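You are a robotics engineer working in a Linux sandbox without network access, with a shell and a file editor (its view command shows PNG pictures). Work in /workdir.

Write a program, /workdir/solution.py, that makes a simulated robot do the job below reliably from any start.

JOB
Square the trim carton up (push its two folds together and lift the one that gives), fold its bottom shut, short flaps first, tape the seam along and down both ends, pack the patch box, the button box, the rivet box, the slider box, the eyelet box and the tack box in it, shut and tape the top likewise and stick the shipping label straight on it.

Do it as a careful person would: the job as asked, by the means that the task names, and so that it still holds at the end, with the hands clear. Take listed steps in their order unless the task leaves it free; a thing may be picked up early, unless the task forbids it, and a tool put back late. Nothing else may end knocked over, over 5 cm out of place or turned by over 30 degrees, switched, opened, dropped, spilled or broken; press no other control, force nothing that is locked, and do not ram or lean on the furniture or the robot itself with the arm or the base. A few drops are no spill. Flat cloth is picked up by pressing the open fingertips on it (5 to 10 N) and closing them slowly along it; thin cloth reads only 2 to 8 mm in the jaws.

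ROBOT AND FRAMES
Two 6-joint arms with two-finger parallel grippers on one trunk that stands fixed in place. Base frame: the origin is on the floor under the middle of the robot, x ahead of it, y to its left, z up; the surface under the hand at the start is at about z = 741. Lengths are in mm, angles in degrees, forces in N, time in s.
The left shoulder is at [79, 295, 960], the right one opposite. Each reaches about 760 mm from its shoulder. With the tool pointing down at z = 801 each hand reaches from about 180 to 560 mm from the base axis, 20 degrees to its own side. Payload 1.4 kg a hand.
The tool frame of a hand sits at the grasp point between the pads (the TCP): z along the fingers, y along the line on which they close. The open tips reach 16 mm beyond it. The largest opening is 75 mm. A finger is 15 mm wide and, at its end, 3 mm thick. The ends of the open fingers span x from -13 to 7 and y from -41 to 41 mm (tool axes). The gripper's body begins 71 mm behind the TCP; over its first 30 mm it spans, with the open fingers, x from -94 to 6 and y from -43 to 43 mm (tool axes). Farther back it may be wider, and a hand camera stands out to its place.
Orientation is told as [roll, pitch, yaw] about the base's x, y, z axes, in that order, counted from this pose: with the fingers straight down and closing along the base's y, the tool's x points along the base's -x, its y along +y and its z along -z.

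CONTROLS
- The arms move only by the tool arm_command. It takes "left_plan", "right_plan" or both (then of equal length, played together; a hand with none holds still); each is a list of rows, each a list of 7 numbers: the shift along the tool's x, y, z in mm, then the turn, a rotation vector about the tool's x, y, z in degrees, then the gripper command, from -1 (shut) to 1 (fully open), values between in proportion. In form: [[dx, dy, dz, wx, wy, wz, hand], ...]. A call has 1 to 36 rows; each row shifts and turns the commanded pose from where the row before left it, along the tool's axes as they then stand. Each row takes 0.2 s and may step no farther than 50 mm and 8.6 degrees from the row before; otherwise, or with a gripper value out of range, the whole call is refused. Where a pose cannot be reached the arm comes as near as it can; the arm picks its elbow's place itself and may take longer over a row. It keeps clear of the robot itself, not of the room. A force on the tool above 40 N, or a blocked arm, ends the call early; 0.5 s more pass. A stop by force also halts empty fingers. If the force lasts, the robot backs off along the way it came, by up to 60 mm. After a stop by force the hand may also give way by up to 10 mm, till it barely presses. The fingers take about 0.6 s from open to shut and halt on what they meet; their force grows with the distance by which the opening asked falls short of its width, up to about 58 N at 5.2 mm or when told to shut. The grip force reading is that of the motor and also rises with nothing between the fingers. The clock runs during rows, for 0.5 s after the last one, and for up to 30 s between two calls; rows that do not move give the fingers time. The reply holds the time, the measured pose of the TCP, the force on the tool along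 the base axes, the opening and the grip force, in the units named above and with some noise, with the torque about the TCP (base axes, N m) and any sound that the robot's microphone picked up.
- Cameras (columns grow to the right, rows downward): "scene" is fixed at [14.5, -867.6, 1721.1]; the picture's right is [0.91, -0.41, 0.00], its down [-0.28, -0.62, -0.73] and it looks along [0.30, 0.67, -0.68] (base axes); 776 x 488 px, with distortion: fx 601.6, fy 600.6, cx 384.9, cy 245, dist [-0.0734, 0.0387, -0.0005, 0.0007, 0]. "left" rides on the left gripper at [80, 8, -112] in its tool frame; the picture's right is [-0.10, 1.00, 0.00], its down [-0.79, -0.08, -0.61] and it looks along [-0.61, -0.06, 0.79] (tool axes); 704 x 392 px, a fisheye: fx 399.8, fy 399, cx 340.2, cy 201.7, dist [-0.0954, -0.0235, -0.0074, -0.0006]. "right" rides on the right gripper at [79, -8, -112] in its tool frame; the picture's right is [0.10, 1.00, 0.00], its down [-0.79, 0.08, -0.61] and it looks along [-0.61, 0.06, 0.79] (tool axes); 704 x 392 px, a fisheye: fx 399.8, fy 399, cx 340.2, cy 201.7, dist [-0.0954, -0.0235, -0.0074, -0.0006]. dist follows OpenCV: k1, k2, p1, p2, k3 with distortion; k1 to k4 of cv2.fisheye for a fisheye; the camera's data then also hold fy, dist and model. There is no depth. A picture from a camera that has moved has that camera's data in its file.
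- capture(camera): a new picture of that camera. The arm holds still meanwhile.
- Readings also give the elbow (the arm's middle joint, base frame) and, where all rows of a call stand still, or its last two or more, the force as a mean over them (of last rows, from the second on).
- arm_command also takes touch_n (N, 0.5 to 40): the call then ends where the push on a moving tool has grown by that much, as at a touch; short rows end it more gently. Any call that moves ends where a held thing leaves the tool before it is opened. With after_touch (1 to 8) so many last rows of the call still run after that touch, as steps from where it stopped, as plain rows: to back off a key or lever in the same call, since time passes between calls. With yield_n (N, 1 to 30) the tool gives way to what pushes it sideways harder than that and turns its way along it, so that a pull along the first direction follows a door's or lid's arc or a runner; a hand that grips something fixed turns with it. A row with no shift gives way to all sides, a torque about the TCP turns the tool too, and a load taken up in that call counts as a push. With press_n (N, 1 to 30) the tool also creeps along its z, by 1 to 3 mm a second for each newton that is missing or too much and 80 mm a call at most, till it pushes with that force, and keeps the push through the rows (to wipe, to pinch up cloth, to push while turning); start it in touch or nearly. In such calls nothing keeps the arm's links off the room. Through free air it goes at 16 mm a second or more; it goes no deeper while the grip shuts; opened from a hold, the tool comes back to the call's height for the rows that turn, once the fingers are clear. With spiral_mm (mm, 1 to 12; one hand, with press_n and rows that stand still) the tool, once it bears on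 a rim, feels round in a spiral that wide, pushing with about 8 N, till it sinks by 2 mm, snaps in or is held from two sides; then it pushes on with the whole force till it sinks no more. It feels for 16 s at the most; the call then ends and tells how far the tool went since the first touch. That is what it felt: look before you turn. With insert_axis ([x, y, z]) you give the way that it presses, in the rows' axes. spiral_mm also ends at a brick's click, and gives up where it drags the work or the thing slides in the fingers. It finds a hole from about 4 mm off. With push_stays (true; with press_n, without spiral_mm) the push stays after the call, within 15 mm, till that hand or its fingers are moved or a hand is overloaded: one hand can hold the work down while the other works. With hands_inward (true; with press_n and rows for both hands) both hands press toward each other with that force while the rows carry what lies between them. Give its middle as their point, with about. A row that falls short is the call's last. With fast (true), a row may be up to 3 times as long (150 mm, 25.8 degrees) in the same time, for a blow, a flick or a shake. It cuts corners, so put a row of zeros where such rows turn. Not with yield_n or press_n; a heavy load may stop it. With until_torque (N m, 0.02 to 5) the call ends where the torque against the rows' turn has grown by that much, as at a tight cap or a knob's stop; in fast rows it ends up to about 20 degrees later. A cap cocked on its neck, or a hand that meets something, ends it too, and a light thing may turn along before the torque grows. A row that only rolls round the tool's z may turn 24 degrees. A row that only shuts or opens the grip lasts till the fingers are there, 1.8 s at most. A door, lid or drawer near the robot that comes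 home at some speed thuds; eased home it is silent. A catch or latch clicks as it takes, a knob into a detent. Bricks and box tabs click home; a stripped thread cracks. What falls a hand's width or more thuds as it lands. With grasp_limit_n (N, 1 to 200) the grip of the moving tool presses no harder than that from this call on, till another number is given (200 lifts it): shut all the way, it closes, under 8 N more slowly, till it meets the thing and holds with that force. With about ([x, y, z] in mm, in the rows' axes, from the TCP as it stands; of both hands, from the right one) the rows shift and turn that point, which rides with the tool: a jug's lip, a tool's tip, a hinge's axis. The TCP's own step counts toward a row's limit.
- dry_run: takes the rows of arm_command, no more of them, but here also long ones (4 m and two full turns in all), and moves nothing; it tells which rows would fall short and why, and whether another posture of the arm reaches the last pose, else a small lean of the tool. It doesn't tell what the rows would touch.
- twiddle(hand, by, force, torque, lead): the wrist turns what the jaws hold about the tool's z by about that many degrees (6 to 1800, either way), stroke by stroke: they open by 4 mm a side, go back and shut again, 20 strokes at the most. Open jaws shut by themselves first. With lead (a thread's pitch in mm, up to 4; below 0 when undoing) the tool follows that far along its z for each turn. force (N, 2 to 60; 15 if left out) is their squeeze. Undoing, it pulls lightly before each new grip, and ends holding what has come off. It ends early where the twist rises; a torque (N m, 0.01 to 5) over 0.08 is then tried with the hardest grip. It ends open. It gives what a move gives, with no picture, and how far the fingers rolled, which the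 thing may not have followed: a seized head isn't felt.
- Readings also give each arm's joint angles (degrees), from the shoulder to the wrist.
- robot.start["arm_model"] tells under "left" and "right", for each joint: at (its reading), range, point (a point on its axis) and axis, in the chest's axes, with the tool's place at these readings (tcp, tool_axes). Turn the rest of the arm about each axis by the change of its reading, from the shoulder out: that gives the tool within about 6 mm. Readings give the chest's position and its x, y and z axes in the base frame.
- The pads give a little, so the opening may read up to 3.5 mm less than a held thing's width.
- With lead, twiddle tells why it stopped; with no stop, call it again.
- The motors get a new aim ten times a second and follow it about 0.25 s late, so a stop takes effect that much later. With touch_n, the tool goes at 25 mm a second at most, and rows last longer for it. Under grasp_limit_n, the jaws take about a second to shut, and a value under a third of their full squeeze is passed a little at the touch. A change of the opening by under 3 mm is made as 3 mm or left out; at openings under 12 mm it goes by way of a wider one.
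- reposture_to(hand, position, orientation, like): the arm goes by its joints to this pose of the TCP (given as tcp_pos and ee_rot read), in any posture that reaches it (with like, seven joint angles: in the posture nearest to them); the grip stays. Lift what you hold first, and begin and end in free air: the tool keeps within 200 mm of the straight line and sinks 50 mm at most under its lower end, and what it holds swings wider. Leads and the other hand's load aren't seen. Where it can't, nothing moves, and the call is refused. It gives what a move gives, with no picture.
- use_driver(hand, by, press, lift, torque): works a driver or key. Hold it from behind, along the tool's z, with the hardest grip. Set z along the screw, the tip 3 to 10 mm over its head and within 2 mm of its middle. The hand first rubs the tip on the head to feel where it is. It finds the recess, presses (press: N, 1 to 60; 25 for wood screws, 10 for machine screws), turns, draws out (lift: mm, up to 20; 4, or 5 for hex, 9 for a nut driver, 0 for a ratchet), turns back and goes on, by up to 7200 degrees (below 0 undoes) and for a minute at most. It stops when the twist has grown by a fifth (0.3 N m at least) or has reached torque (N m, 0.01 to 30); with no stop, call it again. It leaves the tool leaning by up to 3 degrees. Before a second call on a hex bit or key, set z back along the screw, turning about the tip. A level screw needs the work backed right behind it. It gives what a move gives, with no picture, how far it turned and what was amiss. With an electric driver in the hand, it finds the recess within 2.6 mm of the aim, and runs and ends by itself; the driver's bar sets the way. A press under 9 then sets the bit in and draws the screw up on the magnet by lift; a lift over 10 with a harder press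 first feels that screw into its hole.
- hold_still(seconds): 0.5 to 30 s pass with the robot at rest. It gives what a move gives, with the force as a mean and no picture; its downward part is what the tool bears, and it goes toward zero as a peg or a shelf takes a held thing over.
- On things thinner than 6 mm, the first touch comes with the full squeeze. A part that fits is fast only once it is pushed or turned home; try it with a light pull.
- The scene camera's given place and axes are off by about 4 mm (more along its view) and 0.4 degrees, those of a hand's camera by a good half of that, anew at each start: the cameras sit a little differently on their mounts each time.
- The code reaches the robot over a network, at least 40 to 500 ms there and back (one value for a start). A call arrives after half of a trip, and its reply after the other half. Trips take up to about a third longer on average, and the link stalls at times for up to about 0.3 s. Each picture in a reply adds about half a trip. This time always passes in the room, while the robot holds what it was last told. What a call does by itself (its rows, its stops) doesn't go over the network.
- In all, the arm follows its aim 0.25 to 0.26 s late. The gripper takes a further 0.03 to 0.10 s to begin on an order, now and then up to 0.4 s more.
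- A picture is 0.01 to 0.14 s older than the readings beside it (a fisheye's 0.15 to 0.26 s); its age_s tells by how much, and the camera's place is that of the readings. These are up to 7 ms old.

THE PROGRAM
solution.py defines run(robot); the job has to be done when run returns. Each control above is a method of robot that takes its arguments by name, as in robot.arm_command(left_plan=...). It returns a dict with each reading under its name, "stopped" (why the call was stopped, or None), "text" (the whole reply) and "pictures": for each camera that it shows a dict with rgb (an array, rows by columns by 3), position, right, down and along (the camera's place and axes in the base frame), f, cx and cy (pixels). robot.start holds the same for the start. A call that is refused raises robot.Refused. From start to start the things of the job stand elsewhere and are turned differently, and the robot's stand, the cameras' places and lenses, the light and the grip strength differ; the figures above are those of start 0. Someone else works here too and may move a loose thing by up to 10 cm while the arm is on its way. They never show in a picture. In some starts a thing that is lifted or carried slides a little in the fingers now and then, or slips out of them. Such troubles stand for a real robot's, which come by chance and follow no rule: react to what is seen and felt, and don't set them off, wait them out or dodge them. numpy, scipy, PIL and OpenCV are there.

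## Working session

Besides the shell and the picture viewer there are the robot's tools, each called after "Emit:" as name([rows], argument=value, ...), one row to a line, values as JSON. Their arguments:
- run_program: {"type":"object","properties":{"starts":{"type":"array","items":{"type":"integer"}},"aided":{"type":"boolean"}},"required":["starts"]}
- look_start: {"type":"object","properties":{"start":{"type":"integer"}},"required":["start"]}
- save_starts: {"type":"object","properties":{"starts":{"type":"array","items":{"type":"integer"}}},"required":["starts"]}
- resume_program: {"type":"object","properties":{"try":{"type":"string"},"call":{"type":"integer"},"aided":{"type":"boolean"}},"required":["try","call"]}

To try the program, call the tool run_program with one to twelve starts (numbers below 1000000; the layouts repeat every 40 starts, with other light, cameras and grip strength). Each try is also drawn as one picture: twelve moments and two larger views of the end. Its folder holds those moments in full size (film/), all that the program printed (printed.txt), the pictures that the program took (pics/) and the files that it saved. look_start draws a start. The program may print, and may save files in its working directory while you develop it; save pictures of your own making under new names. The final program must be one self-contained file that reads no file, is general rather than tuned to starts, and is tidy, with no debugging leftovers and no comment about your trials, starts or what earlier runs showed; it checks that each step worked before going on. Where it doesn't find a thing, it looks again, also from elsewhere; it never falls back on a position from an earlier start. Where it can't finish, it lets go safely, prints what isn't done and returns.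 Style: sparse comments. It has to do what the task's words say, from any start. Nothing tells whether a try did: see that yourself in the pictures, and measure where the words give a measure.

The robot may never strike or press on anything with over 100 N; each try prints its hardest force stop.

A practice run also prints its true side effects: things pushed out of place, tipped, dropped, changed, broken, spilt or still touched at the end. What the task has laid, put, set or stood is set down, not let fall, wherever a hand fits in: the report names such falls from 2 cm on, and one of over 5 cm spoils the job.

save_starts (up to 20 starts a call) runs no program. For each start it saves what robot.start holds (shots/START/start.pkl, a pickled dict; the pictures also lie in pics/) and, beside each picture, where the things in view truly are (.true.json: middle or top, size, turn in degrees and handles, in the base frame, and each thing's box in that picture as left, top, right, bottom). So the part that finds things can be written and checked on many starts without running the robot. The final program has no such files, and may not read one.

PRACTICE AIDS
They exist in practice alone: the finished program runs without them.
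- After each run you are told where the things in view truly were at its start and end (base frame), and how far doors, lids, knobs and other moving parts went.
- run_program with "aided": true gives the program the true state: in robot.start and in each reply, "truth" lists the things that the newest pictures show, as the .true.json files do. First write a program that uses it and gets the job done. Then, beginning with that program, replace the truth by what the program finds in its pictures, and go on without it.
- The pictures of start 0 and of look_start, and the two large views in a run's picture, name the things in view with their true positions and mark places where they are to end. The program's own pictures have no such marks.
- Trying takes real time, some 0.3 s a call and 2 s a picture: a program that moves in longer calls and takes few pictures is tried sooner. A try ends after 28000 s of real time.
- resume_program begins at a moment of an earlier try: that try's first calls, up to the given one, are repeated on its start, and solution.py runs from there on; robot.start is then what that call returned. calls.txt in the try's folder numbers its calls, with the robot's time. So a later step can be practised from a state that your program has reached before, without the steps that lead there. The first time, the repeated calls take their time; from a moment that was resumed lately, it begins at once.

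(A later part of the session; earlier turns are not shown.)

Emit:
run_program(starts=[0,1,2,3,4,5,6,7,11,15], aided=true)

```text
start 0: the program ran to its end; ended at 1305 s after 708 calls; force stops 0; side effects: none; picture: runs/088_start0/film.png
truly, at the start (base frame, mm): trim carton middle [466.0, -51.0, 743.0], turned -84.0 degrees; patch box middle [420.0, 376.0, 758.0], turned -73.0 degrees; trim carton inside top [422.0, -55.0, 829.0], turned -84.0 degrees; button box middle [430.0, 225.0, 757.0], turned -72.0 degrees; rivet box middle [296.0, 271.0, 755.0], turned 54.0 degrees; slider box middle [338.0, 183.0, 755.0], turned -52.0 degrees; eyelet box middle [531.0, 209.0, 754.0], turned -103.0 degrees; tack box middle [624.0, 232.0, 754.0], turned -42.0 degrees; shipping label middle [613.0, -339.0, 815.0], turned -113.0 degrees; trim carton left bottom flap middle [373.0, -25.0, 750.0], turned to 0.0 degrees (shut 90.0, open 0.0); trim carton front bottom flap middle [373.0, -60.0, 743.0], turned to 0.0 degrees (shut 90.0, open 0.0); trim carton left wall middle [463.0, -16.0, 750.0], turned to 2.0 degrees (shut 90.0, open 0.0); trim carton back bottom flap middle [391.0, -229.0, 753.0], turned to 0.0 degrees (shut 90.0, open 0.0); trim carton right bottom flap middle [398.0, -264.0, 746.0], turned to -0.0 degrees (shut 90.0, open 0.0); trim carton back wall middle [484.0, -219.0, 753.0], turned to 178.0 degrees (shut 90.0, open 0.0); trim carton left top flap middle [552.0, -6.0, 750.0], turned to 0.0 degrees (shut 90.0, open 0.0)
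truly, at the end (base frame, mm): trim carton middle [503.0, -16.0, 793.0], turned -103.0 degrees; shipping label middle [374.0, 11.0, 846.0], turned -12.0 degrees; trim carton right top flap middle [398.0, -75.0, 836.0], turned to 95.4 degrees (shut 90.0, open 0.0); trim carton back top flap middle [374.0, 8.0, 844.0], turned to 90.3 degrees (shut 90.0, open 0.0); trim carton left top flap middle [437.0, 77.0, 838.0], turned to 93.5 degrees (shut 90.0, open 0.0); trim carton right wall middle [389.0, -117.0, 793.0], turned to 87.7 degrees (shut 90.0, open 0.0); trim carton back wall middle [332.0, 18.0, 793.0], turned to 92.3 degrees (shut 90.0, open 0.0); trim carton front top flap middle [461.0, -6.0, 844.0], turned to 90.3 degrees (shut 90.0, open 0.0); trim carton left wall middle [446.0, 120.0, 793.0], turned to 87.7 degrees (shut 90.0, open 0.0); trim carton front bottom flap middle [461.0, -6.0, 743.0], turned to 90.0 degrees (shut 90.0, open 0.0)
truly, parts that move: trim carton left bottom flap turns from 90 (shut) to 0 (open) degrees: 0 at the start, 0 to 163.3 on the way, 90.6 at the end; trim carton front bottom flap turns from 90 (shut) to 0 (open) degrees: 0 at the start, -1.1 to 90.4 on the way, 90 at the end; trim carton left wall turns from 90 (shut) to 0 (open) degrees: 2 at the start, 2 to 135 on the way, 87.7 at the end; trim carton back bottom flap turns from 90 (shut) to 0 (open) degrees: 0 at the start, -1.9 to 90.5 on the way, 90 at the end; trim carton right bottom flap turns from 90 (shut) to 0 (open) degrees: -0 at the start, -0 to 160.9 on the way, 93.6 at the end; trim carton back wall turns from 90 (shut) to 0 (open) degrees: 178 at the start, 45 to 178 on the way, 92.3 at the end; trim carton left top flap turns from 90 (shut) to 0 (open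) degrees: 0 at the start, 0 to 163.1 on the way, 93.5 at the end; trim carton right wall turns from 90 (shut) to 0 (open) degrees: 2 at the start, 2 to 135 on the way, 87.7 at the end

start 1: the program ran to its end; ended at 1317 s after 671 calls; force stops 0; side effects: none; picture: runs/088_start1/film.png
truly, at the start (base frame, mm): trim carton middle [342.0, -19.0, 743.0], turned -97.0 degrees; patch box middle [456.0, 438.0, 758.0], turned -52.0 degrees; trim carton inside top [298.0, -14.0, 829.0], turned -97.0 degrees; button box middle [512.0, 243.0, 757.0], turned -115.0 degrees; rivet box middle [247.0, 388.0, 755.0], turned -45.0 degrees; slider box middle [533.0, 341.0, 755.0], turned -175.0 degrees; eyelet box middle [378.0, 281.0, 754.0], turned -123.0 degrees; tack box middle [584.0, -9.0, 754.0], turned 135.0 degrees; shipping label middle [567.0, -272.0, 815.0], turned -91.0 degrees; trim carton front bottom flap middle [249.0, -8.0, 743.0], turned to 0.0 degrees (shut 90.0, open 0.0); trim carton left bottom flap middle [257.0, 26.0, 750.0], turned to 0.0 degrees (shut 90.0, open 0.0); trim carton back bottom flap middle [229.0, -177.0, 753.0], turned to 0.0 degrees (shut 90.0, open 0.0); trim carton left wall middle [347.0, 16.0, 750.0], turned to 2.0 degrees (shut 90.0, open 0.0); trim carton back wall middle [322.0, -188.0, 753.0], turned to 178.0 degrees (shut 90.0, open 0.0); trim carton front top flap middle [436.0, -30.0, 743.0], turned to 0.0 degrees (shut 90.0, open 0.0); trim carton left top flap middle [436.0, 5.0, 750.0], turned to 0.0 degrees (shut 90.0, open 0.0)
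truly, at the end (base frame, mm): trim carton middle [506.0, -14.0, 793.0], turned -104.0 degrees; shipping label middle [377.0, 19.0, 846.0], turned -13.0 degrees; trim carton right top flap middle [401.0, -73.0, 836.0], turned to 95.2 degrees (shut 90.0, open 0.0); trim carton back top flap middle [378.0, 10.0, 844.0], turned to 90.3 degrees (shut 90.0, open 0.0); trim carton left top flap middle [441.0, 79.0, 838.0], turned to 93.3 degrees (shut 90.0, open 0.0); trim carton right wall middle [392.0, -116.0, 793.0], turned to 87.7 degrees (shut 90.0, open 0.0); trim carton back wall middle [336.0, 20.0, 793.0], turned to 92.3 degrees (shut 90.0, open 0.0); trim carton left wall middle [449.0, 121.0, 793.0], turned to 87.7 degrees (shut 90.0, open 0.0); trim carton front top flap middle [464.0, -4.0, 844.0], turned to 90.2 degrees (shut 90.0, open 0.0)
truly, parts that move: trim carton front bottom flap turns from 90 (shut) to 0 (open) degrees: 0 at the start, -0.4 to 90.4 on the way, 90 at the end; trim carton left bottom flap turns from 90 (shut) to 0 (open) degrees: 0 at the start, 0 to 163.7 on the way, 91.6 at the end; trim carton back bottom flap turns from 90 (shut) to 0 (open) degrees: 0 at the start, 0 to 90.5 on the way, 90 at the end; trim carton left wall turns from 90 (shut) to 0 (open) degrees: 2 at the start, 2 to 135 on the way, 87.7 at the end; trim carton back wall turns from 90 (shut) to 0 (open) degrees: 178 at the start, 45 to 178 on the way, 92.3 at the end; trim carton front top flap turns from 90 (shut) to 0 (open) degrees: 0 at the start, 0 to 90.4 on the way, 90.2 at the end; trim carton left top flap turns from 90 (shut) to 0 (open) degrees: 0 at the start, 0 to 161.2 on the way, 93.3 at the end; trim carton back top flap turns from 90 (shut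) to 0 (open) degrees: 0 at the start, -0.6 to 90.4 on the way, 90.3 at the end

start 2: the program ran to its end; ended at 906 s after 420 calls; force stops 0; side effects: none; picture: runs/088_start2/film.png
truly, at the start (base frame, mm): trim carton middle [453.0, 23.0, 743.0], turned -85.0 degrees; patch box middle [511.0, 215.0, 758.0], turned 114.0 degrees; trim carton inside top [408.0, 19.0, 829.0], turned -85.0 degrees; button box middle [377.0, 221.0, 757.0], turned -176.0 degrees; rivet box middle [315.0, 308.0, 755.0], turned 86.0 degrees; slider box middle [503.0, 320.0, 755.0], turned -102.0 degrees; eyelet box middle [622.0, 213.0, 754.0], turned -16.0 degrees; tack box middle [385.0, 351.0, 754.0], turned -140.0 degrees; shipping label middle [538.0, -352.0, 815.0], turned -94.0 degrees; trim carton front bottom flap middle [359.0, 15.0, 743.0], turned to 0.0 degrees (shut 90.0, open 0.0); trim carton left bottom flap middle [360.0, 51.0, 750.0], turned to 0.0 degrees (shut 90.0, open 0.0); trim carton back bottom flap middle [373.0, -154.0, 753.0], turned to 0.0 degrees (shut 90.0, open 0.0); trim carton right bottom flap middle [379.0, -189.0, 746.0], turned to -0.0 degrees (shut 90.0, open 0.0); trim carton left wall middle [450.0, 58.0, 750.0], turned to 2.0 degrees (shut 90.0, open 0.0); trim carton back wall middle [466.0, -146.0, 753.0], turned to 178.0 degrees (shut 90.0, open 0.0); trim carton right wall middle [469.0, -182.0, 746.0], turned to 2.0 degrees (shut 90.0, open 0.0)
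truly, at the end (base frame, mm): trim carton middle [472.0, 14.0, 793.0], turned -105.0 degrees; patch box middle [423.0, 25.0, 763.0], turned -101.0 degrees; trim carton inside top [388.0, 36.0, 749.0], turned -105.0 degrees; button box middle [360.0, 39.0, 762.0], turned -105.0 degrees; rivet box middle [306.0, 308.0, 755.0], turned 89.0 degrees; slider box middle [503.0, 320.0, 755.0], turned -102.0 degrees; eyelet box middle [591.0, 378.0, 754.0], turned 74.0 degrees; tack box middle [385.0, 351.0, 754.0], turned -140.0 degrees; shipping label middle [538.0, -352.0, 815.0], turned -94.0 degrees; trim carton right top flap middle [357.0, -86.0, 883.0], turned to -1.5 degrees (shut 90.0, open 0.0); trim carton right wall middle [357.0, -85.0, 793.0], turned to 87.7 degrees (shut 90.0, open 0.0); red tape gun middle [369.0, -459.0, 769.0], turned 55.0 degrees; label feeder middle [599.0, -356.0, 777.0], turned -94.0 degrees; trim carton front top flap middle [472.0, 14.0, 887.0], turned to 0.6 degrees (shut 90.0, open 0.0); trim carton right bottom flap middle [366.0, -43.0, 750.0], turned to 93.8 degrees (shut 90.0, open 0.0); trim carton back top flap middle [303.0, 52.0, 887.0], turned to 0.0 degrees (shut 90.0, open 0.0)
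truly, parts that move: trim carton front bottom flap turns from 90 (shut) to 0 (open) degrees: 0 at the start, -0.6 to 90.5 on the way, 90.3 at the end; trim carton left bottom flap turns from 90 (shut) to 0 (open) degrees: 0 at the start, 0 to 163.8 on the way, 92.5 at the end; trim carton back bottom flap turns from 90 (shut) to 0 (open) degrees: 0 at the start, 0 to 90.5 on the way, 90.4 at the end; trim carton right bottom flap turns from 90 (shut) to 0 (open) degrees: -0 at the start, -0 to 160.7 on the way, 93.8 at the end; trim carton left wall turns from 90 (shut) to 0 (open) degrees: 2 at the start, 2 to 135 on the way, 87.7 at the end; trim carton back wall turns from 90 (shut) to 0 (open) degrees: 178 at the start, 45 to 178 on the way, 92.3 at the end; trim carton right wall turns from 90 (shut) to 0 (open) degrees: 2 at the start, 2 to 135 on the way, 87.7 at the end; trim carton back top flap turns from 90 (shut) to 0 (open) degrees: 0 at the start, -0.6 to 2.5 on the way, 0 at the end

start 3: the program ran to its end; ended at 1566 s after 688 calls; force stops 0; side effects: none; picture: runs/088_start3/film.png
truly, at the start (base frame, mm): trim carton middle [462.0, -82.0, 743.0], turned -87.0 degrees; patch box middle [710.0, 221.0, 758.0], turned -60.0 degrees; trim carton inside top [417.0, -84.0, 829.0], turned -87.0 degrees; button box middle [416.0, 364.0, 757.0], turned 39.0 degrees; rivet box middle [369.0, 121.0, 755.0], turned -10.0 degrees; slider box middle [369.0, 206.0, 755.0], turned -163.0 degrees; eyelet box middle [551.0, 203.0, 754.0], turned 8.0 degrees; tack box middle [584.0, 285.0, 754.0], turned -96.0 degrees; shipping label middle [643.0, -463.0, 815.0], turned -63.0 degrees; trim carton front bottom flap middle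 [368.0, -87.0, 743.0], turned to 0.0 degrees (shut 90.0, open 0.0); trim carton left bottom flap middle [370.0, -52.0, 750.0], turned to 0.0 degrees (shut 90.0, open 0.0); trim carton back bottom flap middle [377.0, -257.0, 753.0], turned to 0.0 degrees (shut 90.0, open 0.0); trim carton left wall middle [460.0, -47.0, 750.0], turned to 2.0 degrees (shut 90.0, open 0.0); trim carton back wall middle [471.0, -252.0, 753.0], turned to 178.0 degrees (shut 90.0, open 0.0); trim carton left top flap middle [550.0, -42.0, 750.0], turned to 0.0 degrees (shut 90.0, open 0.0); trim carton front top flap middle [556.0, -77.0, 743.0], turned to 0.0 degrees (shut 90.0, open 0.0)
truly, at the end (base frame, mm): trim carton middle [506.0, -14.0, 793.0], turned -103.0 degrees; shipping label middle [378.0, 18.0, 846.0], turned -13.0 degrees; trim carton right top flap middle [401.0, -74.0, 835.0], turned to 96.6 degrees (shut 90.0, open 0.0); trim carton back top flap middle [377.0, 9.0, 844.0], turned to 90.3 degrees (shut 90.0, open 0.0); trim carton left top flap middle [440.0, 79.0, 836.0], turned to 94.9 degrees (shut 90.0, open 0.0); trim carton right wall middle [392.0, -116.0, 793.0], turned to 87.7 degrees (shut 90.0, open 0.0); trim carton back wall middle [335.0, 19.0, 793.0], turned to 92.3 degrees (shut 90.0, open 0.0); trim carton left wall middle [448.0, 121.0, 793.0], turned to 87.7 degrees (shut 90.0, open 0.0); trim carton front top flap middle [463.0, -4.0, 844.0], turned to 90.3 degrees (shut 90.0, open 0.0); trim carton left bottom flap middle [440.0, 79.0, 746.0], turned to 89.7 degrees (shut 90.0, open 0.0); trim carton front bottom flap middle [463.0, -4.0, 743.0], turned to 90.0 degrees (shut 90.0, open 0.0)
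truly, parts that move: trim carton front bottom flap turns from 90 (shut) to 0 (open) degrees: 0 at the start, -1.9 to 90.4 on the way, 90 at the end; trim carton left bottom flap turns from 90 (shut) to 0 (open) degrees: 0 at the start, 0 to 158.5 on the way, 89.7 at the end; trim carton back bottom flap turns from 90 (shut) to 0 (open) degrees: 0 at the start, 0 to 90.4 on the way, 90 at the end; trim carton left wall turns from 90 (shut) to 0 (open) degrees: 2 at the start, 2 to 135 on the way, 87.7 at the end; trim carton back wall turns from 90 (shut) to 0 (open) degrees: 178 at the start, 45 to 178 on the way, 92.3 at the end; trim carton left top flap turns from 90 (shut) to 0 (open) degrees: 0 at the start, 0 to 161.5 on the way, 94.9 at the end; trim carton front top flap turns from 90 (shut) to 0 (open) degrees: 0 at the start, -0.8 to 90.4 on the way, 90.3 at the end; trim carton back top flap turns from 90 (shut) to 0 (open) degrees: 0 at the start, -1 to 90.5 on the way, 90.3 at the end

start 4: the program ran to its end; ended at 838 s after 388 calls; force stops 0; side effects: none; picture: runs/088_start4/film.png
truly, at the start (base frame, mm): trim carton middle [383.0, -156.0, 743.0], turned -87.0 degrees; patch box middle [352.0, 107.0, 758.0], turned -91.0 degrees; trim carton inside top [339.0, -159.0, 829.0], turned -87.0 degrees; button box middle [420.0, 200.0, 757.0], turned 48.0 degrees; rivet box middle [263.0, 120.0, 755.0], turned 94.0 degrees; slider box middle [604.0, 83.0, 755.0], turned -53.0 degrees; eyelet box middle [646.0, 258.0, 754.0], turned -143.0 degrees; tack box middle [450.0, 108.0, 754.0], turned 40.0 degrees; shipping label middle [528.0, -514.0, 815.0], turned -80.0 degrees; trim carton left bottom flap middle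 [292.0, -126.0, 750.0], turned to 0.0 degrees (shut 90.0, open 0.0); trim carton front bottom flap middle [289.0, -161.0, 743.0], turned to 0.0 degrees (shut 90.0, open 0.0); trim carton left wall middle [381.0, -121.0, 750.0], turned to 2.0 degrees (shut 90.0, open 0.0); trim carton back bottom flap middle [298.0, -331.0, 753.0], turned to 0.0 degrees (shut 90.0, open 0.0); trim carton back wall middle [391.0, -326.0, 753.0], turned to 178.0 degrees (shut 90.0, open 0.0); trim carton left top flap middle [471.0, -117.0, 750.0], turned to 0.0 degrees (shut 90.0, open 0.0); trim carton front top flap middle [477.0, -152.0, 743.0], turned to 0.0 degrees (shut 90.0, open 0.0)
truly, at the end (base frame, mm): trim carton middle [473.0, 9.0, 793.0], turned -105.0 degrees; patch box middle [355.0, 376.0, 758.0], turned -32.0 degrees; trim carton inside top [390.0, 31.0, 749.0], turned -105.0 degrees; button box middle [514.0, 301.0, 757.0], turned -90.0 degrees; rivet box middle [429.0, 360.0, 755.0], turned 150.0 degrees; slider box middle [610.0, 357.0, 755.0], turned 61.0 degrees; eyelet box middle [646.0, 258.0, 754.0], turned -143.0 degrees; tack box middle [290.0, 302.0, 754.0], turned -90.0 degrees; shipping label middle [528.0, -514.0, 815.0], turned -80.0 degrees; trim carton right top flap middle [357.0, -88.0, 884.0], turned to -0.0 degrees (shut 90.0, open 0.0); trim carton right wall middle [357.0, -89.0, 794.0], turned to 87.7 degrees (shut 90.0, open 0.0); folded small jeans middle [353.0, 778.0, 779.0], turned -179.0 degrees; trim carton front top flap middle [473.0, 10.0, 887.0], turned to 0.8 degrees (shut 90.0, open 0.0); red tape gun middle [364.0, -469.0, 770.0], turned 44.0 degrees; folded small jeans middle [359.0, 769.0, 753.0], turned 179.0 degrees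; trim carton right bottom flap middle [367.0, -47.0, 750.0], turned to 93.3 degrees (shut 90.0, open 0.0)
truly, parts that move: trim carton left bottom flap turns from 90 (shut) to 0 (open) degrees: 0 at the start, 0 to 164.7 on the way, 93.5 at the end; trim carton front bottom flap turns from 90 (shut) to 0 (open) degrees: 0 at the start, -1.4 to 90.4 on the way, 90.3 at the end; trim carton left wall turns from 90 (shut) to 0 (open) degrees: 2 at the start, 2 to 135 on the way, 87.7 at the end; trim carton back bottom flap turns from 90 (shut) to 0 (open) degrees: 0 at the start, 0 to 90.4 on the way, 90.3 at the end; trim carton back wall turns from 90 (shut) to 0 (open) degrees: 178 at the start, 45 to 178 on the way, 92.3 at the end; trim carton left top flap turns from 90 (shut) to 0 (open) degrees: 0 at the start, 0 to 1.1 on the way, 1 at the end; trim carton front top flap turns from 90 (shut) to 0 (open) degrees: 0 at the start, 0 to 3.6 on the way, 0.8 at the end; trim carton back top flap turns from 90 (shut) to 0 (open) degrees: 0 at the start, -1.1 to 2.4 on the way, -0.6 at the end

start 5: the program ran to its end; ended at 1397 s after 691 calls; force stops 0; side effects: none; picture: runs/088_start5/film.png
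truly, at the start (base frame, mm): trim carton middle [466.0, 71.0, 743.0], turned -88.0 degrees; patch box middle [614.0, 432.0, 758.0], turned -42.0 degrees; trim carton inside top [421.0, 69.0, 829.0], turned -88.0 degrees; button box middle [502.0, 502.0, 757.0], turned -113.0 degrees; rivet box middle [321.0, 325.0, 755.0], turned 88.0 degrees; slider box middle [412.0, 406.0, 755.0], turned 147.0 degrees; eyelet box middle [521.0, 358.0, 754.0], turned -137.0 degrees; tack box middle [708.0, 171.0, 754.0], turned 140.0 degrees; shipping label middle [582.0, -309.0, 815.0], turned -83.0 degrees; trim carton back bottom flap middle [378.0, -102.0, 753.0], turned to 0.0 degrees (shut 90.0, open 0.0); trim carton front bottom flap middle [372.0, 68.0, 743.0], turned to 0.0 degrees (shut 90.0, open 0.0); trim carton left bottom flap middle [375.0, 103.0, 750.0], turned to 0.0 degrees (shut 90.0, open 0.0); trim carton back wall middle [472.0, -99.0, 753.0], turned to 178.0 degrees (shut 90.0, open 0.0); trim carton left wall middle [465.0, 106.0, 750.0], turned to 2.0 degrees (shut 90.0, open 0.0); trim carton back top flap middle [565.0, -96.0, 753.0], turned to 0.0 degrees (shut 90.0, open 0.0); trim carton front top flap middle [560.0, 74.0, 743.0], turned to 0.0 degrees (shut 90.0, open 0.0)
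truly, at the end (base frame, mm): trim carton middle [506.0, -17.0, 793.0], turned -104.0 degrees; shipping label middle [374.0, 10.0, 846.0], turned -14.0 degrees; trim carton right top flap middle [401.0, -74.0, 835.0], turned to 96.5 degrees (shut 90.0, open 0.0); trim carton back top flap middle [379.0, 9.0, 844.0], turned to 90.3 degrees (shut 90.0, open 0.0); trim carton left top flap middle [443.0, 78.0, 837.0], turned to 94.7 degrees (shut 90.0, open 0.0); trim carton right wall middle [391.0, -116.0, 793.0], turned to 87.7 degrees (shut 90.0, open 0.0); trim carton back wall middle [337.0, 20.0, 793.0], turned to 92.3 degrees (shut 90.0, open 0.0); trim carton front top flap middle [465.0, -6.0, 844.0], turned to 90.3 degrees (shut 90.0, open 0.0); trim carton left wall middle [451.0, 120.0, 793.0], turned to 87.7 degrees (shut 90.0, open 0.0)
truly, parts that move: trim carton back bottom flap turns from 90 (shut) to 0 (open) degrees: 0 at the start, 0 to 90.4 on the way, 90 at the end; trim carton front bottom flap turns from 90 (shut) to 0 (open) degrees: 0 at the start, -0.7 to 90.5 on the way, 90 at the end; trim carton left bottom flap turns from 90 (shut) to 0 (open) degrees: 0 at the start, 0 to 165.8 on the way, 93.1 at the end; trim carton back wall turns from 90 (shut) to 0 (open) degrees: 178 at the start, 45 to 178 on the way, 92.3 at the end; trim carton left wall turns from 90 (shut) to 0 (open) degrees: 2 at the start, 2 to 135 on the way, 87.7 at the end; trim carton back top flap turns from 90 (shut) to 0 (open) degrees: 0 at the start, -0.7 to 90.5 on the way, 90.3 at the end; trim carton front top flap turns from 90 (shut) to 0 (open) degrees: 0 at the start, 0 to 90.4 on the way, 90.3 at the end; trim carton left top flap turns from 90 (shut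) to 0 (open) degrees: 0 at the start, 0 to 161.8 on the way, 94.7 at the end

start 6: the program ran to its end; ended at 1352 s after 695 calls; force stops 0; side effects: none; picture: runs/088_start6/film.png
truly, at the start (base frame, mm): patch box middle [575.0, 169.0, 758.0], turned 164.0 degrees; trim carton inside top [421.0, -66.0, 829.0], turned -113.0 degrees; button box middle [389.0, 138.0, 757.0], turned 0.0 degrees; rivet box middle [449.0, 224.0, 755.0], turned -52.0 degrees; slider box middle [294.0, 305.0, 755.0], turned 178.0 degrees; eyelet box middle [591.0, 302.0, 754.0], turned 178.0 degrees; tack box middle [679.0, 185.0, 754.0], turned 3.0 degrees; shipping label middle [523.0, -462.0, 815.0], turned -88.0 degrees; trim carton back bottom flap middle [309.0, -203.0, 753.0], turned to 0.0 degrees (shut 90.0, open 0.0); trim carton front bottom flap middle [376.0, -47.0, 743.0], turned to 0.0 degrees (shut 90.0, open 0.0); trim carton left bottom flap middle [393.0, -16.0, 750.0], turned to 0.0 degrees (shut 90.0, open 0.0); trim carton right bottom flap middle [299.0, -237.0, 746.0], turned to -0.0 degrees (shut 90.0, open 0.0); trim carton back wall middle [396.0, -240.0, 753.0], turned to 178.0 degrees (shut 90.0, open 0.0); trim carton left wall middle [476.0, -51.0, 750.0], turned to 2.0 degrees (shut 90.0, open 0.0); trim carton right wall middle [382.0, -272.0, 746.0], turned to 2.0 degrees (shut 90.0, open 0.0); trim carton back top flap middle [482.0, -276.0, 753.0], turned to 0.0 degrees (shut 90.0, open 0.0)
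truly, at the end (base frame, mm): trim carton middle [505.0, -17.0, 793.0], turned -104.0 degrees; shipping label middle [379.0, 18.0, 846.0], turned -13.0 degrees; trim carton right top flap middle [399.0, -75.0, 835.0], turned to 96.6 degrees (shut 90.0, open 0.0); trim carton back top flap middle [377.0, 9.0, 844.0], turned to 90.3 degrees (shut 90.0, open 0.0); trim carton right wall middle [389.0, -116.0, 793.0], turned to 87.7 degrees (shut 90.0, open 0.0); trim carton left top flap middle [441.0, 78.0, 836.0], turned to 95.4 degrees (shut 90.0, open 0.0); trim carton back wall middle [335.0, 20.0, 793.0], turned to 92.3 degrees (shut 90.0, open 0.0); trim carton front top flap middle [463.0, -6.0, 844.0], turned to 90.3 degrees (shut 90.0, open 0.0); trim carton left wall middle [450.0, 120.0, 793.0], turned to 87.7 degrees (shut 90.0, open 0.0); trim carton front bottom flap middle [463.0, -6.0, 743.0], turned to 90.0 degrees (shut 90.0, open 0.0)
truly, parts that move: trim carton back bottom flap turns from 90 (shut) to 0 (open) degrees: 0 at the start, -1 to 90.5 on the way, 90 at the end; trim carton front bottom flap turns from 90 (shut) to 0 (open) degrees: 0 at the start, -0.6 to 90.4 on the way, 90 at the end; trim carton left bottom flap turns from 90 (shut) to 0 (open) degrees: 0 at the start, 0 to 161.2 on the way, 90.5 at the end; trim carton right bottom flap turns from 90 (shut) to 0 (open) degrees: -0 at the start, -0 to 161.6 on the way, 94.3 at the end; trim carton back wall turns from 90 (shut) to 0 (open) degrees: 178 at the start, 45 to 178 on the way, 92.3 at the end; trim carton left wall turns from 90 (shut) to 0 (open) degrees: 2 at the start, 2 to 135 on the way, 87.7 at the end; trim carton right wall turns from 90 (shut) to 0 (open)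 degrees: 2 at the start, 2 to 135 on the way, 87.7 at the end; trim carton back top flap turns from 90 (shut) to 0 (open) degrees: 0 at the start, -1.4 to 90.5 on the way, 90.3 at the end

start 7: the program ran to its end; ended at 1481 s after 696 calls; force stops 0; side effects: none; picture: runs/088_start7/film.png
truly, at the start (base frame, mm): trim carton middle [406.0, -35.0, 743.0], turned -93.0 degrees; patch box middle [633.0, 15.0, 759.0], turned -124.0 degrees; trim carton inside top [361.0, -33.0, 829.0], turned -93.0 degrees; button box middle [359.0, 185.0, 757.0], turned 148.0 degrees; rivet box middle [633.0, 206.0, 755.0], turned -108.0 degrees; slider box middle [594.0, 301.0, 755.0], turned -48.0 degrees; eyelet box middle [635.0, -131.0, 754.0], turned 81.0 degrees; tack box middle [361.0, 346.0, 754.0], turned 72.0 degrees; shipping label middle [516.0, -414.0, 815.0], turned -85.0 degrees; trim carton front bottom flap middle [312.0, -30.0, 743.0], turned to 0.0 degrees (shut 90.0, open 0.0); trim carton left bottom flap middle [318.0, 5.0, 750.0], turned to 0.0 degrees (shut 90.0, open 0.0); trim carton left wall middle [408.0, 1.0, 750.0], turned to 2.0 degrees (shut 90.0, open 0.0); trim carton back bottom flap middle [305.0, -200.0, 753.0], turned to 0.0 degrees (shut 90.0, open 0.0); trim carton back wall middle [398.0, -204.0, 753.0], turned to 178.0 degrees (shut 90.0, open 0.0); trim carton right bottom flap middle [307.0, -235.0, 746.0], turned to -0.0 degrees (shut 90.0, open 0.0); trim carton right wall middle [397.0, -240.0, 746.0], turned to 2.0 degrees (shut 90.0, open 0.0)
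truly, at the end (base frame, mm): trim carton middle [506.0, -16.0, 793.0], turned -104.0 degrees; shipping label middle [374.0, 10.0, 846.0], turned -15.0 degrees; trim carton right top flap middle [400.0, -75.0, 835.0], turned to 96.6 degrees (shut 90.0, open 0.0); trim carton back top flap middle [377.0, 8.0, 844.0], turned to 90.3 degrees (shut 90.0, open 0.0); trim carton left top flap middle [441.0, 77.0, 836.0], turned to 95.3 degrees (shut 90.0, open 0.0); trim carton right wall middle [392.0, -117.0, 793.0], turned to 87.7 degrees (shut 90.0, open 0.0); trim carton back wall middle [336.0, 19.0, 793.0], turned to 92.3 degrees (shut 90.0, open 0.0); trim carton left wall middle [449.0, 120.0, 793.0], turned to 87.7 degrees (shut 90.0, open 0.0); trim carton front top flap middle [464.0, -6.0, 844.0], turned to 90.3 degrees (shut 90.0, open 0.0); trim carton front bottom flap middle [464.0, -6.0, 743.0], turned to 90.0 degrees (shut 90.0, open 0.0)
truly, parts that move: trim carton front bottom flap turns from 90 (shut) to 0 (open) degrees: 0 at the start, -0.5 to 90.5 on the way, 90 at the end; trim carton left bottom flap turns from 90 (shut) to 0 (open) degrees: 0 at the start, 0 to 169.1 on the way, 94.1 at the end; trim carton left wall turns from 90 (shut) to 0 (open) degrees: 2 at the start, 2 to 135 on the way, 87.7 at the end; trim carton back bottom flap turns from 90 (shut) to 0 (open) degrees: 0 at the start, 0 to 90.5 on the way, 90 at the end; trim carton back wall turns from 90 (shut) to 0 (open) degrees: 178 at the start, 45 to 178 on the way, 92.3 at the end; trim carton right bottom flap turns from 90 (shut) to 0 (open) degrees: -0 at the start, -0 to 162 on the way, 94.6 at the end; trim carton right wall turns from 90 (shut) to 0 (open) degrees: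 2 at the start, 2 to 135 on the way, 87.7 at the end; trim carton front top flap turns from 90 (shut) to 0 (open) degrees: 0 at the start, 0 to 90.4 on the way, 90.3 at the end

start 11: the program ran to its end; ended at 1435 s after 759 calls; force stops 0; side effects: none; picture: runs/088_start11/film.png
truly, at the start (base frame, mm): trim carton middle [402.0, -32.0, 743.0], turned -105.0 degrees; patch box middle [488.0, 307.0, 758.0], turned -25.0 degrees; trim carton inside top [359.0, -20.0, 829.0], turned -105.0 degrees; button box middle [503.0, 174.0, 757.0], turned 166.0 degrees; rivet box middle [293.0, 221.0, 755.0], turned 5.0 degrees; slider box middle [390.0, 196.0, 755.0], turned 25.0 degrees; eyelet box middle [403.0, 330.0, 754.0], turned 102.0 degrees; tack box middle [289.0, 366.0, 754.0], turned 159.0 degrees; shipping label middle [449.0, -405.0, 815.0], turned -88.0 degrees; trim carton front bottom flap middle [312.0, -7.0, 743.0], turned to 0.0 degrees (shut 90.0, open 0.0); trim carton left bottom flap middle [324.0, 25.0, 750.0], turned to 0.0 degrees (shut 90.0, open 0.0); trim carton back bottom flap middle [268.0, -172.0, 753.0], turned to 0.0 degrees (shut 90.0, open 0.0); trim carton left wall middle [411.0, 2.0, 750.0], turned to 2.0 degrees (shut 90.0, open 0.0); trim carton right bottom flap middle [262.0, -206.0, 746.0], turned to -0.0 degrees (shut 90.0, open 0.0); trim carton back wall middle [358.0, -196.0, 753.0], turned to 178.0 degrees (shut 90.0, open 0.0); trim carton right wall middle [349.0, -230.0, 746.0], turned to 2.0 degrees (shut 90.0, open 0.0)
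truly, at the end (base frame, mm): trim carton middle [507.0, -15.0, 793.0], turned -103.0 degrees; shipping label middle [377.0, 13.0, 847.0], turned -11.0 degrees; trim carton right top flap middle [402.0, -75.0, 836.0], turned to 95.1 degrees (shut 90.0, open 0.0); trim carton back top flap middle [378.0, 8.0, 844.0], turned to 90.3 degrees (shut 90.0, open 0.0); trim carton left top flap middle [441.0, 78.0, 835.0], turned to 96.3 degrees (shut 90.0, open 0.0); trim carton right wall middle [394.0, -117.0, 793.0], turned to 87.7 degrees (shut 90.0, open 0.0); trim carton back wall middle [336.0, 18.0, 793.0], turned to 92.3 degrees (shut 90.0, open 0.0); trim carton front top flap middle [465.0, -5.0, 844.0], turned to 89.9 degrees (shut 90.0, open 0.0); trim carton left wall middle [449.0, 120.0, 793.0], turned to 87.7 degrees (shut 90.0, open 0.0); trim carton front bottom flap middle [465.0, -5.0, 743.0], turned to 90.0 degrees (shut 90.0, open 0.0)
truly, parts that move: trim carton front bottom flap turns from 90 (shut) to 0 (open) degrees: 0 at the start, -1.7 to 90.5 on the way, 90 at the end; trim carton left bottom flap turns from 90 (shut) to 0 (open) degrees: 0 at the start, 0 to 170 on the way, 94.3 at the end; trim carton back bottom flap turns from 90 (shut) to 0 (open) degrees: 0 at the start, 0 to 90.4 on the way, 90 at the end; trim carton left wall turns from 90 (shut) to 0 (open) degrees: 2 at the start, 2 to 135 on the way, 87.7 at the end; trim carton right bottom flap turns from 90 (shut) to 0 (open) degrees: -0 at the start, -0 to 160 on the way, 93.7 at the end; trim carton back wall turns from 90 (shut) to 0 (open) degrees: 178 at the start, 45 to 178 on the way, 92.3 at the end; trim carton right wall turns from 90 (shut) to 0 (open) degrees: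 2 at the start, 2 to 135 on the way, 87.7 at the end; trim carton front top flap turns from 90 (shut) to 0 (open) degrees: 0 at the start, 0 to 90.4 on the way, 89.9 at the end

start 15: the program ran to its end; ended at 1526 s after 764 calls; force stops 0; side effects: none; picture: runs/088_start15/film.png
truly, at the start (base frame, mm): trim carton middle [383.0, -143.0, 743.0], turned -97.0 degrees; patch box middle [408.0, 67.0, 758.0], turned 130.0 degrees; trim carton inside top [338.0, -138.0, 829.0], turned -97.0 degrees; button box middle [364.0, 294.0, 757.0], turned -103.0 degrees; rivet box middle [553.0, 278.0, 755.0], turned 169.0 degrees; slider box middle [357.0, 181.0, 755.0], turned -97.0 degrees; eyelet box middle [567.0, 108.0, 754.0], turned 56.0 degrees; tack box middle [284.0, 94.0, 754.0], turned 168.0 degrees; shipping label middle [540.0, -513.0, 815.0], turned -80.0 degrees; trim carton left bottom flap middle [297.0, -98.0, 750.0], turned to 0.0 degrees (shut 90.0, open 0.0); trim carton front bottom flap middle [289.0, -132.0, 743.0], turned to 0.0 degrees (shut 90.0, open 0.0); trim carton left wall middle [387.0, -108.0, 750.0], turned to 2.0 degrees (shut 90.0, open 0.0); trim carton back bottom flap middle [270.0, -301.0, 753.0], turned to 0.0 degrees (shut 90.0, open 0.0); trim carton left top flap middle [476.0, -118.0, 750.0], turned to 0.0 degrees (shut 90.0, open 0.0); trim carton back wall middle [363.0, -312.0, 753.0], turned to 178.0 degrees (shut 90.0, open 0.0); trim carton front top flap middle [476.0, -154.0, 743.0], turned to 0.0 degrees (shut 90.0, open 0.0)
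truly, at the end (base frame, mm): trim carton middle [505.0, -18.0, 793.0], turned -105.0 degrees; shipping label middle [374.0, 7.0, 846.0], turned -14.0 degrees; trim carton right top flap middle [399.0, -75.0, 836.0], turned to 95.9 degrees (shut 90.0, open 0.0); trim carton back top flap middle [377.0, 9.0, 844.0], turned to 90.3 degrees (shut 90.0, open 0.0); trim carton left top flap middle [442.0, 76.0, 837.0], turned to 94.8 degrees (shut 90.0, open 0.0); trim carton right wall middle [389.0, -117.0, 793.0], turned to 87.7 degrees (shut 90.0, open 0.0); trim carton back wall middle [336.0, 20.0, 793.0], turned to 92.3 degrees (shut 90.0, open 0.0); trim carton front top flap middle [463.0, -7.0, 844.0], turned to 90.3 degrees (shut 90.0, open 0.0); trim carton left wall middle [451.0, 118.0, 793.0], turned to 87.7 degrees (shut 90.0, open 0.0); trim carton front bottom flap middle [463.0, -7.0, 743.0], turned to 90.0 degrees (shut 90.0, open 0.0)
truly, parts that move: trim carton left bottom flap turns from 90 (shut) to 0 (open) degrees: 0 at the start, 0 to 161.3 on the way, 89.7 at the end; trim carton front bottom flap turns from 90 (shut) to 0 (open) degrees: 0 at the start, -1.2 to 90.4 on the way, 90 at the end; trim carton left wall turns from 90 (shut) to 0 (open) degrees: 2 at the start, 2 to 135 on the way, 87.7 at the end; trim carton back bottom flap turns from 90 (shut) to 0 (open) degrees: 0 at the start, -2.1 to 90.5 on the way, 90 at the end; trim carton left top flap turns from 90 (shut) to 0 (open) degrees: 0 at the start, 0 to 163.1 on the way, 94.8 at the end; trim carton back wall turns from 90 (shut) to 0 (open) degrees: 178 at the start, 45 to 178 on the way, 92.3 at the end; trim carton front top flap turns from 90 (shut) to 0 (open) degrees: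 0 at the start, 0 to 90.4 on the way, 90.3 at the end; trim carton back top flap turns from 90 (shut) to 0 (open) degrees: 0 at the start, -1.9 to 90.5 on the way, 90.3 at the end
```

```bash
cd /workdir && W=200 N=20 ./sm.sh 088
```

```text
-- 088_start0: == 20 press the label down: call 702, t=1294 (real 58)
#525 WARN drift right [ 0.2 -1.   1.6 -0.9  0.1  0.1]
  KEY #586 heard snap, rip
  KEY #608 heard snap, rip
  STOP #666 stopped in row 2 (right hand): the held thing left the tool
#708 WARN drift right [ 0.1  0.6 -1.5  0.8 -0.2  0. ]
-- 088_start1: == 20 press the label down: call 665, t=1304 (real 58)
#69 TROUBLE a pose is out of reach make_room>clear_work_area>shift_one>pick>go>play:365
  KEY #574 heard snap, rip
-- 088_start11: == 20 press the label down: call 753, t=1424 (real 61)
  STOP #214 stopped in row 3 (right hand): the held thing left the tool
#223 WARN drift left [ 1.   0.7 -0.1  0.4  1.6  0.6]
#226 WARN drift left [ 2.3  0.8 -1.5  1.3  3.   1.1]
  STOP #511 stopped in row 3 (right hand): the held thing left the tool
#524 WARN drift left [ 1.9 -0.2  0.   0.3  2.   0.8]
  STOP #577 stopped in row 4 (right hand): the held thing left the tool
#577 TROUBLE a held thing slipped out of the fingers tape>run_tape>travel>play:388
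  STOP #603 stopped in row 3 (right hand): the held thing left the tool
#603 TROUBLE a held thing slipped out of the fingers tape>take_gun>go>play:388
  KEY #636 heard snap, rip, snap, rip
  KEY #637 heard snap, rip
  KEY #659 heard snap, rip
-- 088_start15: == 20 press the label down: call 758, t=1514 (real 63)
#67 TROUBLE the button box is not where it was make_room>clear_work_area>shift_one>pick>grasp>see_box:1864
  KEY #643 heard snap, rip
  KEY #665 heard snap, rip
-- 088_start2: == 10 pack the button box: call 389, t=845 (real 76)
#357 TROUBLE the button box is not where it was pack>pick>grasp>see_box:1864
  STOP #397 stopped in row 3 (left hand): the held thing left the tool
#397 TROUBLE a held thing slipped out of the fingers pack>pick>go>play:388
CRASH #420 IndexError('invalid index to scalar variable.') carry_out>recover>look_for_box>note>against:2251
-- 088_start3: == 20 press the label down: call 682, t=1551 (real 65)
  STOP #172 stopped in row 3 (right hand): the held thing left the tool
#188 WARN drift right [-2.  -0.4  0.4 -0.3 -2.  -0.7]
#330 WARN drift left [-0.2  0.6 -1.6  0.5 -0.  -0.2]
  KEY #568 heard snap, rip
  KEY #590 heard snap, rip
-- 088_start4: == 8 turn the carton over: call 347, t=755 (real 93)
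  STOP #203 stopped in row 3 (right hand): the held thing left the tool
#365 TROUBLE the patch box lies otherwise than planned for pack>shift_one>pick>grasp:1887
CRASH #388 IndexError('invalid index to scalar variable.') carry_out>recover>look_for_box>note>against:2251
-- 088_start5: == 20 press the label down: call 685, t=1384 (real 58)
  STOP #146 stopped in row 4 (right hand): the held thing left the tool
#159 WARN drift left [ 1.8  0.4 -0.8  0.9  1.7  1. ]
#302 WARN drift left [-0.2  0.8 -2.2  1.   0.1  0.2]
#310 TROUBLE a pose is out of reach pack>shift_one>pick>go>play:365
#316 WARN drift right [ 0.2 -1.2  1.8 -0.8  0.1  0.1]
  KEY #569 heard snap, rip, snap, rip
  KEY #570 heard snap, rip
  KEY #592 heard snap, rip
  SHORT #621 right row 1 (row 1: the arm can't take that pose from this posture; short by 0.0 mm and 5.0 degrees)
#624 WARN drift right [ 0.   0.6  3.5 -8.6  1.4 -0.4]
-- 088_start6: == 20 press the label down: call 689, t=1340 (real 63)
  KEY #597 heard snap, rip
-- 088_start7: == 20 press the label down: call 690, t=1467 (real 59)
#100 WARN drift right [ 0.2 -1.8  2.1 -0.6  0.1  0.2]
  STOP #202 stopped in row 2 (right hand): the held thing left the tool
#210 WARN drift left [ 1.6  1.1 -0.8  1.2  2.2  1.3]
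#226 WARN drift left [-0.2  0.7 -1.5  0.8 -0.1 -0.3]
#412 TROUBLE the slider box is not where it was pack>shift_one>pick>grasp>see_box:1864
#425 WARN drift left [-0.1  1.1 -2.5  1.3  0.  -0.1]
  KEY #597 heard snap, rip
```

```bash
cd /workdir && W=200 ./lg.sh 088 2 "== 10"; W=200 ./lg.sh 088 4 "== 8"; cat tmp/v9.py; ls runs/088_start2/see_4* runs/088_start4/see_3[5-9]*
```

```text
== 10 pack the button box: call 389, t=845 (real 76)
#391 rivet box 314,305,755 87 h30 e -3,0,0 0.9 tilt 0 sup 24,79,50
#393 rivet box 314,306,755 87 h30 e -2,1,0 0.9 tilt 0 sup 27,81,51
#396 grasped rivet box (1, -1, 0, 0, -10) w 41.5
  STOP #397 stopped in row 3 (left hand): the held thing left the tool; the commanded pose is now the measured one
#397 TROUBLE a held thing slipped out of the fingers pack:2001>pick:1901>go:410>play:388
#402 watch C 387,33,794 yaw -14 up 0,0,100 sh 93 fl 0,0,0,0|90,103,90,103 e -1,0,1 0.2 sh 0 fl -1,0,0,2 sup 24,-1,92
#411 search rivet box
#420 search rivet box
#420    rivet box in the carton: [np.int64(7), np.int64(0), np.int64(0), np.int64(0), np.int64(0), np.int64(0), np.int64(0), np.int64(0)]
CRASH #420 IndexError('invalid index to scalar variable.') carry_out:2138>recover:1466>look_for_box:1853>note:2266>against:2251
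== 8 turn the carton over: call 347, t=755 (real 93)
#358 watch C 390,30,794 yaw -15 up 0,0,100 sh 92 fl 0,0,0,0|90,102,90,101 e 1,2,1 0.0 sh -0 fl -1,-1,1,0 sup 29,0,91
#358 shift patch box left (1, -1, 0, 30) from [329.  359.7] to [410. 260.] room 30
#361 patch box 328,362,758 149 h36 e 0,-1,0 0.1 tilt 0 sup 27,71,55
#361 rivet box 428,361,756 150 h30 e 1,-1,1 0.0 tilt 0 sup 23,73,66
#361 tack box 291,302,755 -91 h28 e 0,1,1 -0.9 tilt 0 sup 20,72,51
#365 patch box 356,376,758 147 h36 e -1,-1,0 -0.5 tilt 0 sup 27,40,48
#365 TROUBLE the patch box lies otherwise than planned for pack:2002>shift_one:1968>pick:1899>grasp:1887
#370 watch C 389,30,794 yaw -15 up 0,0,100 sh 92 fl 0,0,0,0|90,102,90,101 e 1,1,1 0.0 sh -0 fl -1,-1,1,0 sup 29,0,91
#379 search patch box
#388 search patch box sup 5,14,193
#388    patch box in the carton: [np.int64(90), np.int64(0), np.int64(174), np.int64(106), np.int64(53), np.int64(0), np.int64(71), np.int64(34)] sup 2,27,74
CRASH #388 IndexError('invalid index to scalar variable.') carry_out:2138>recover:1466>look_for_box:1853>note:2266>against:2251
from lib import *
ims=[]
for n in sys.argv[1:]:
    n,kind,*sel=n.split('/'); k,vs,a=load(path(n,kind)); ims+= [vs[int(i)].rgb for i in sel[0].split(',')] if sel else [v.rgb for v in vs[-2:]]
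save('m.png',[i[:330,30:680] for i in ims],2,0.8)
runs/088_start2/see_402_carton.pkl
runs/088_start2/see_411_search.pkl
runs/088_start2/see_420_search.pkl
runs/088_start4/see_358_carton.pkl
runs/088_start4/see_361_box.pkl
runs/088_start4/see_365_box.pkl
runs/088_start4/see_370_carton.pkl
runs/088_start4/see_379_search.pkl
runs/088_start4/see_388_search.pkl
```

```bash
cd /workdir/tmp && python3 v9.py 088:2:411/search/0,1,2,3 088:4:379/search/0,1,2,3
```

```text
(no output)
```

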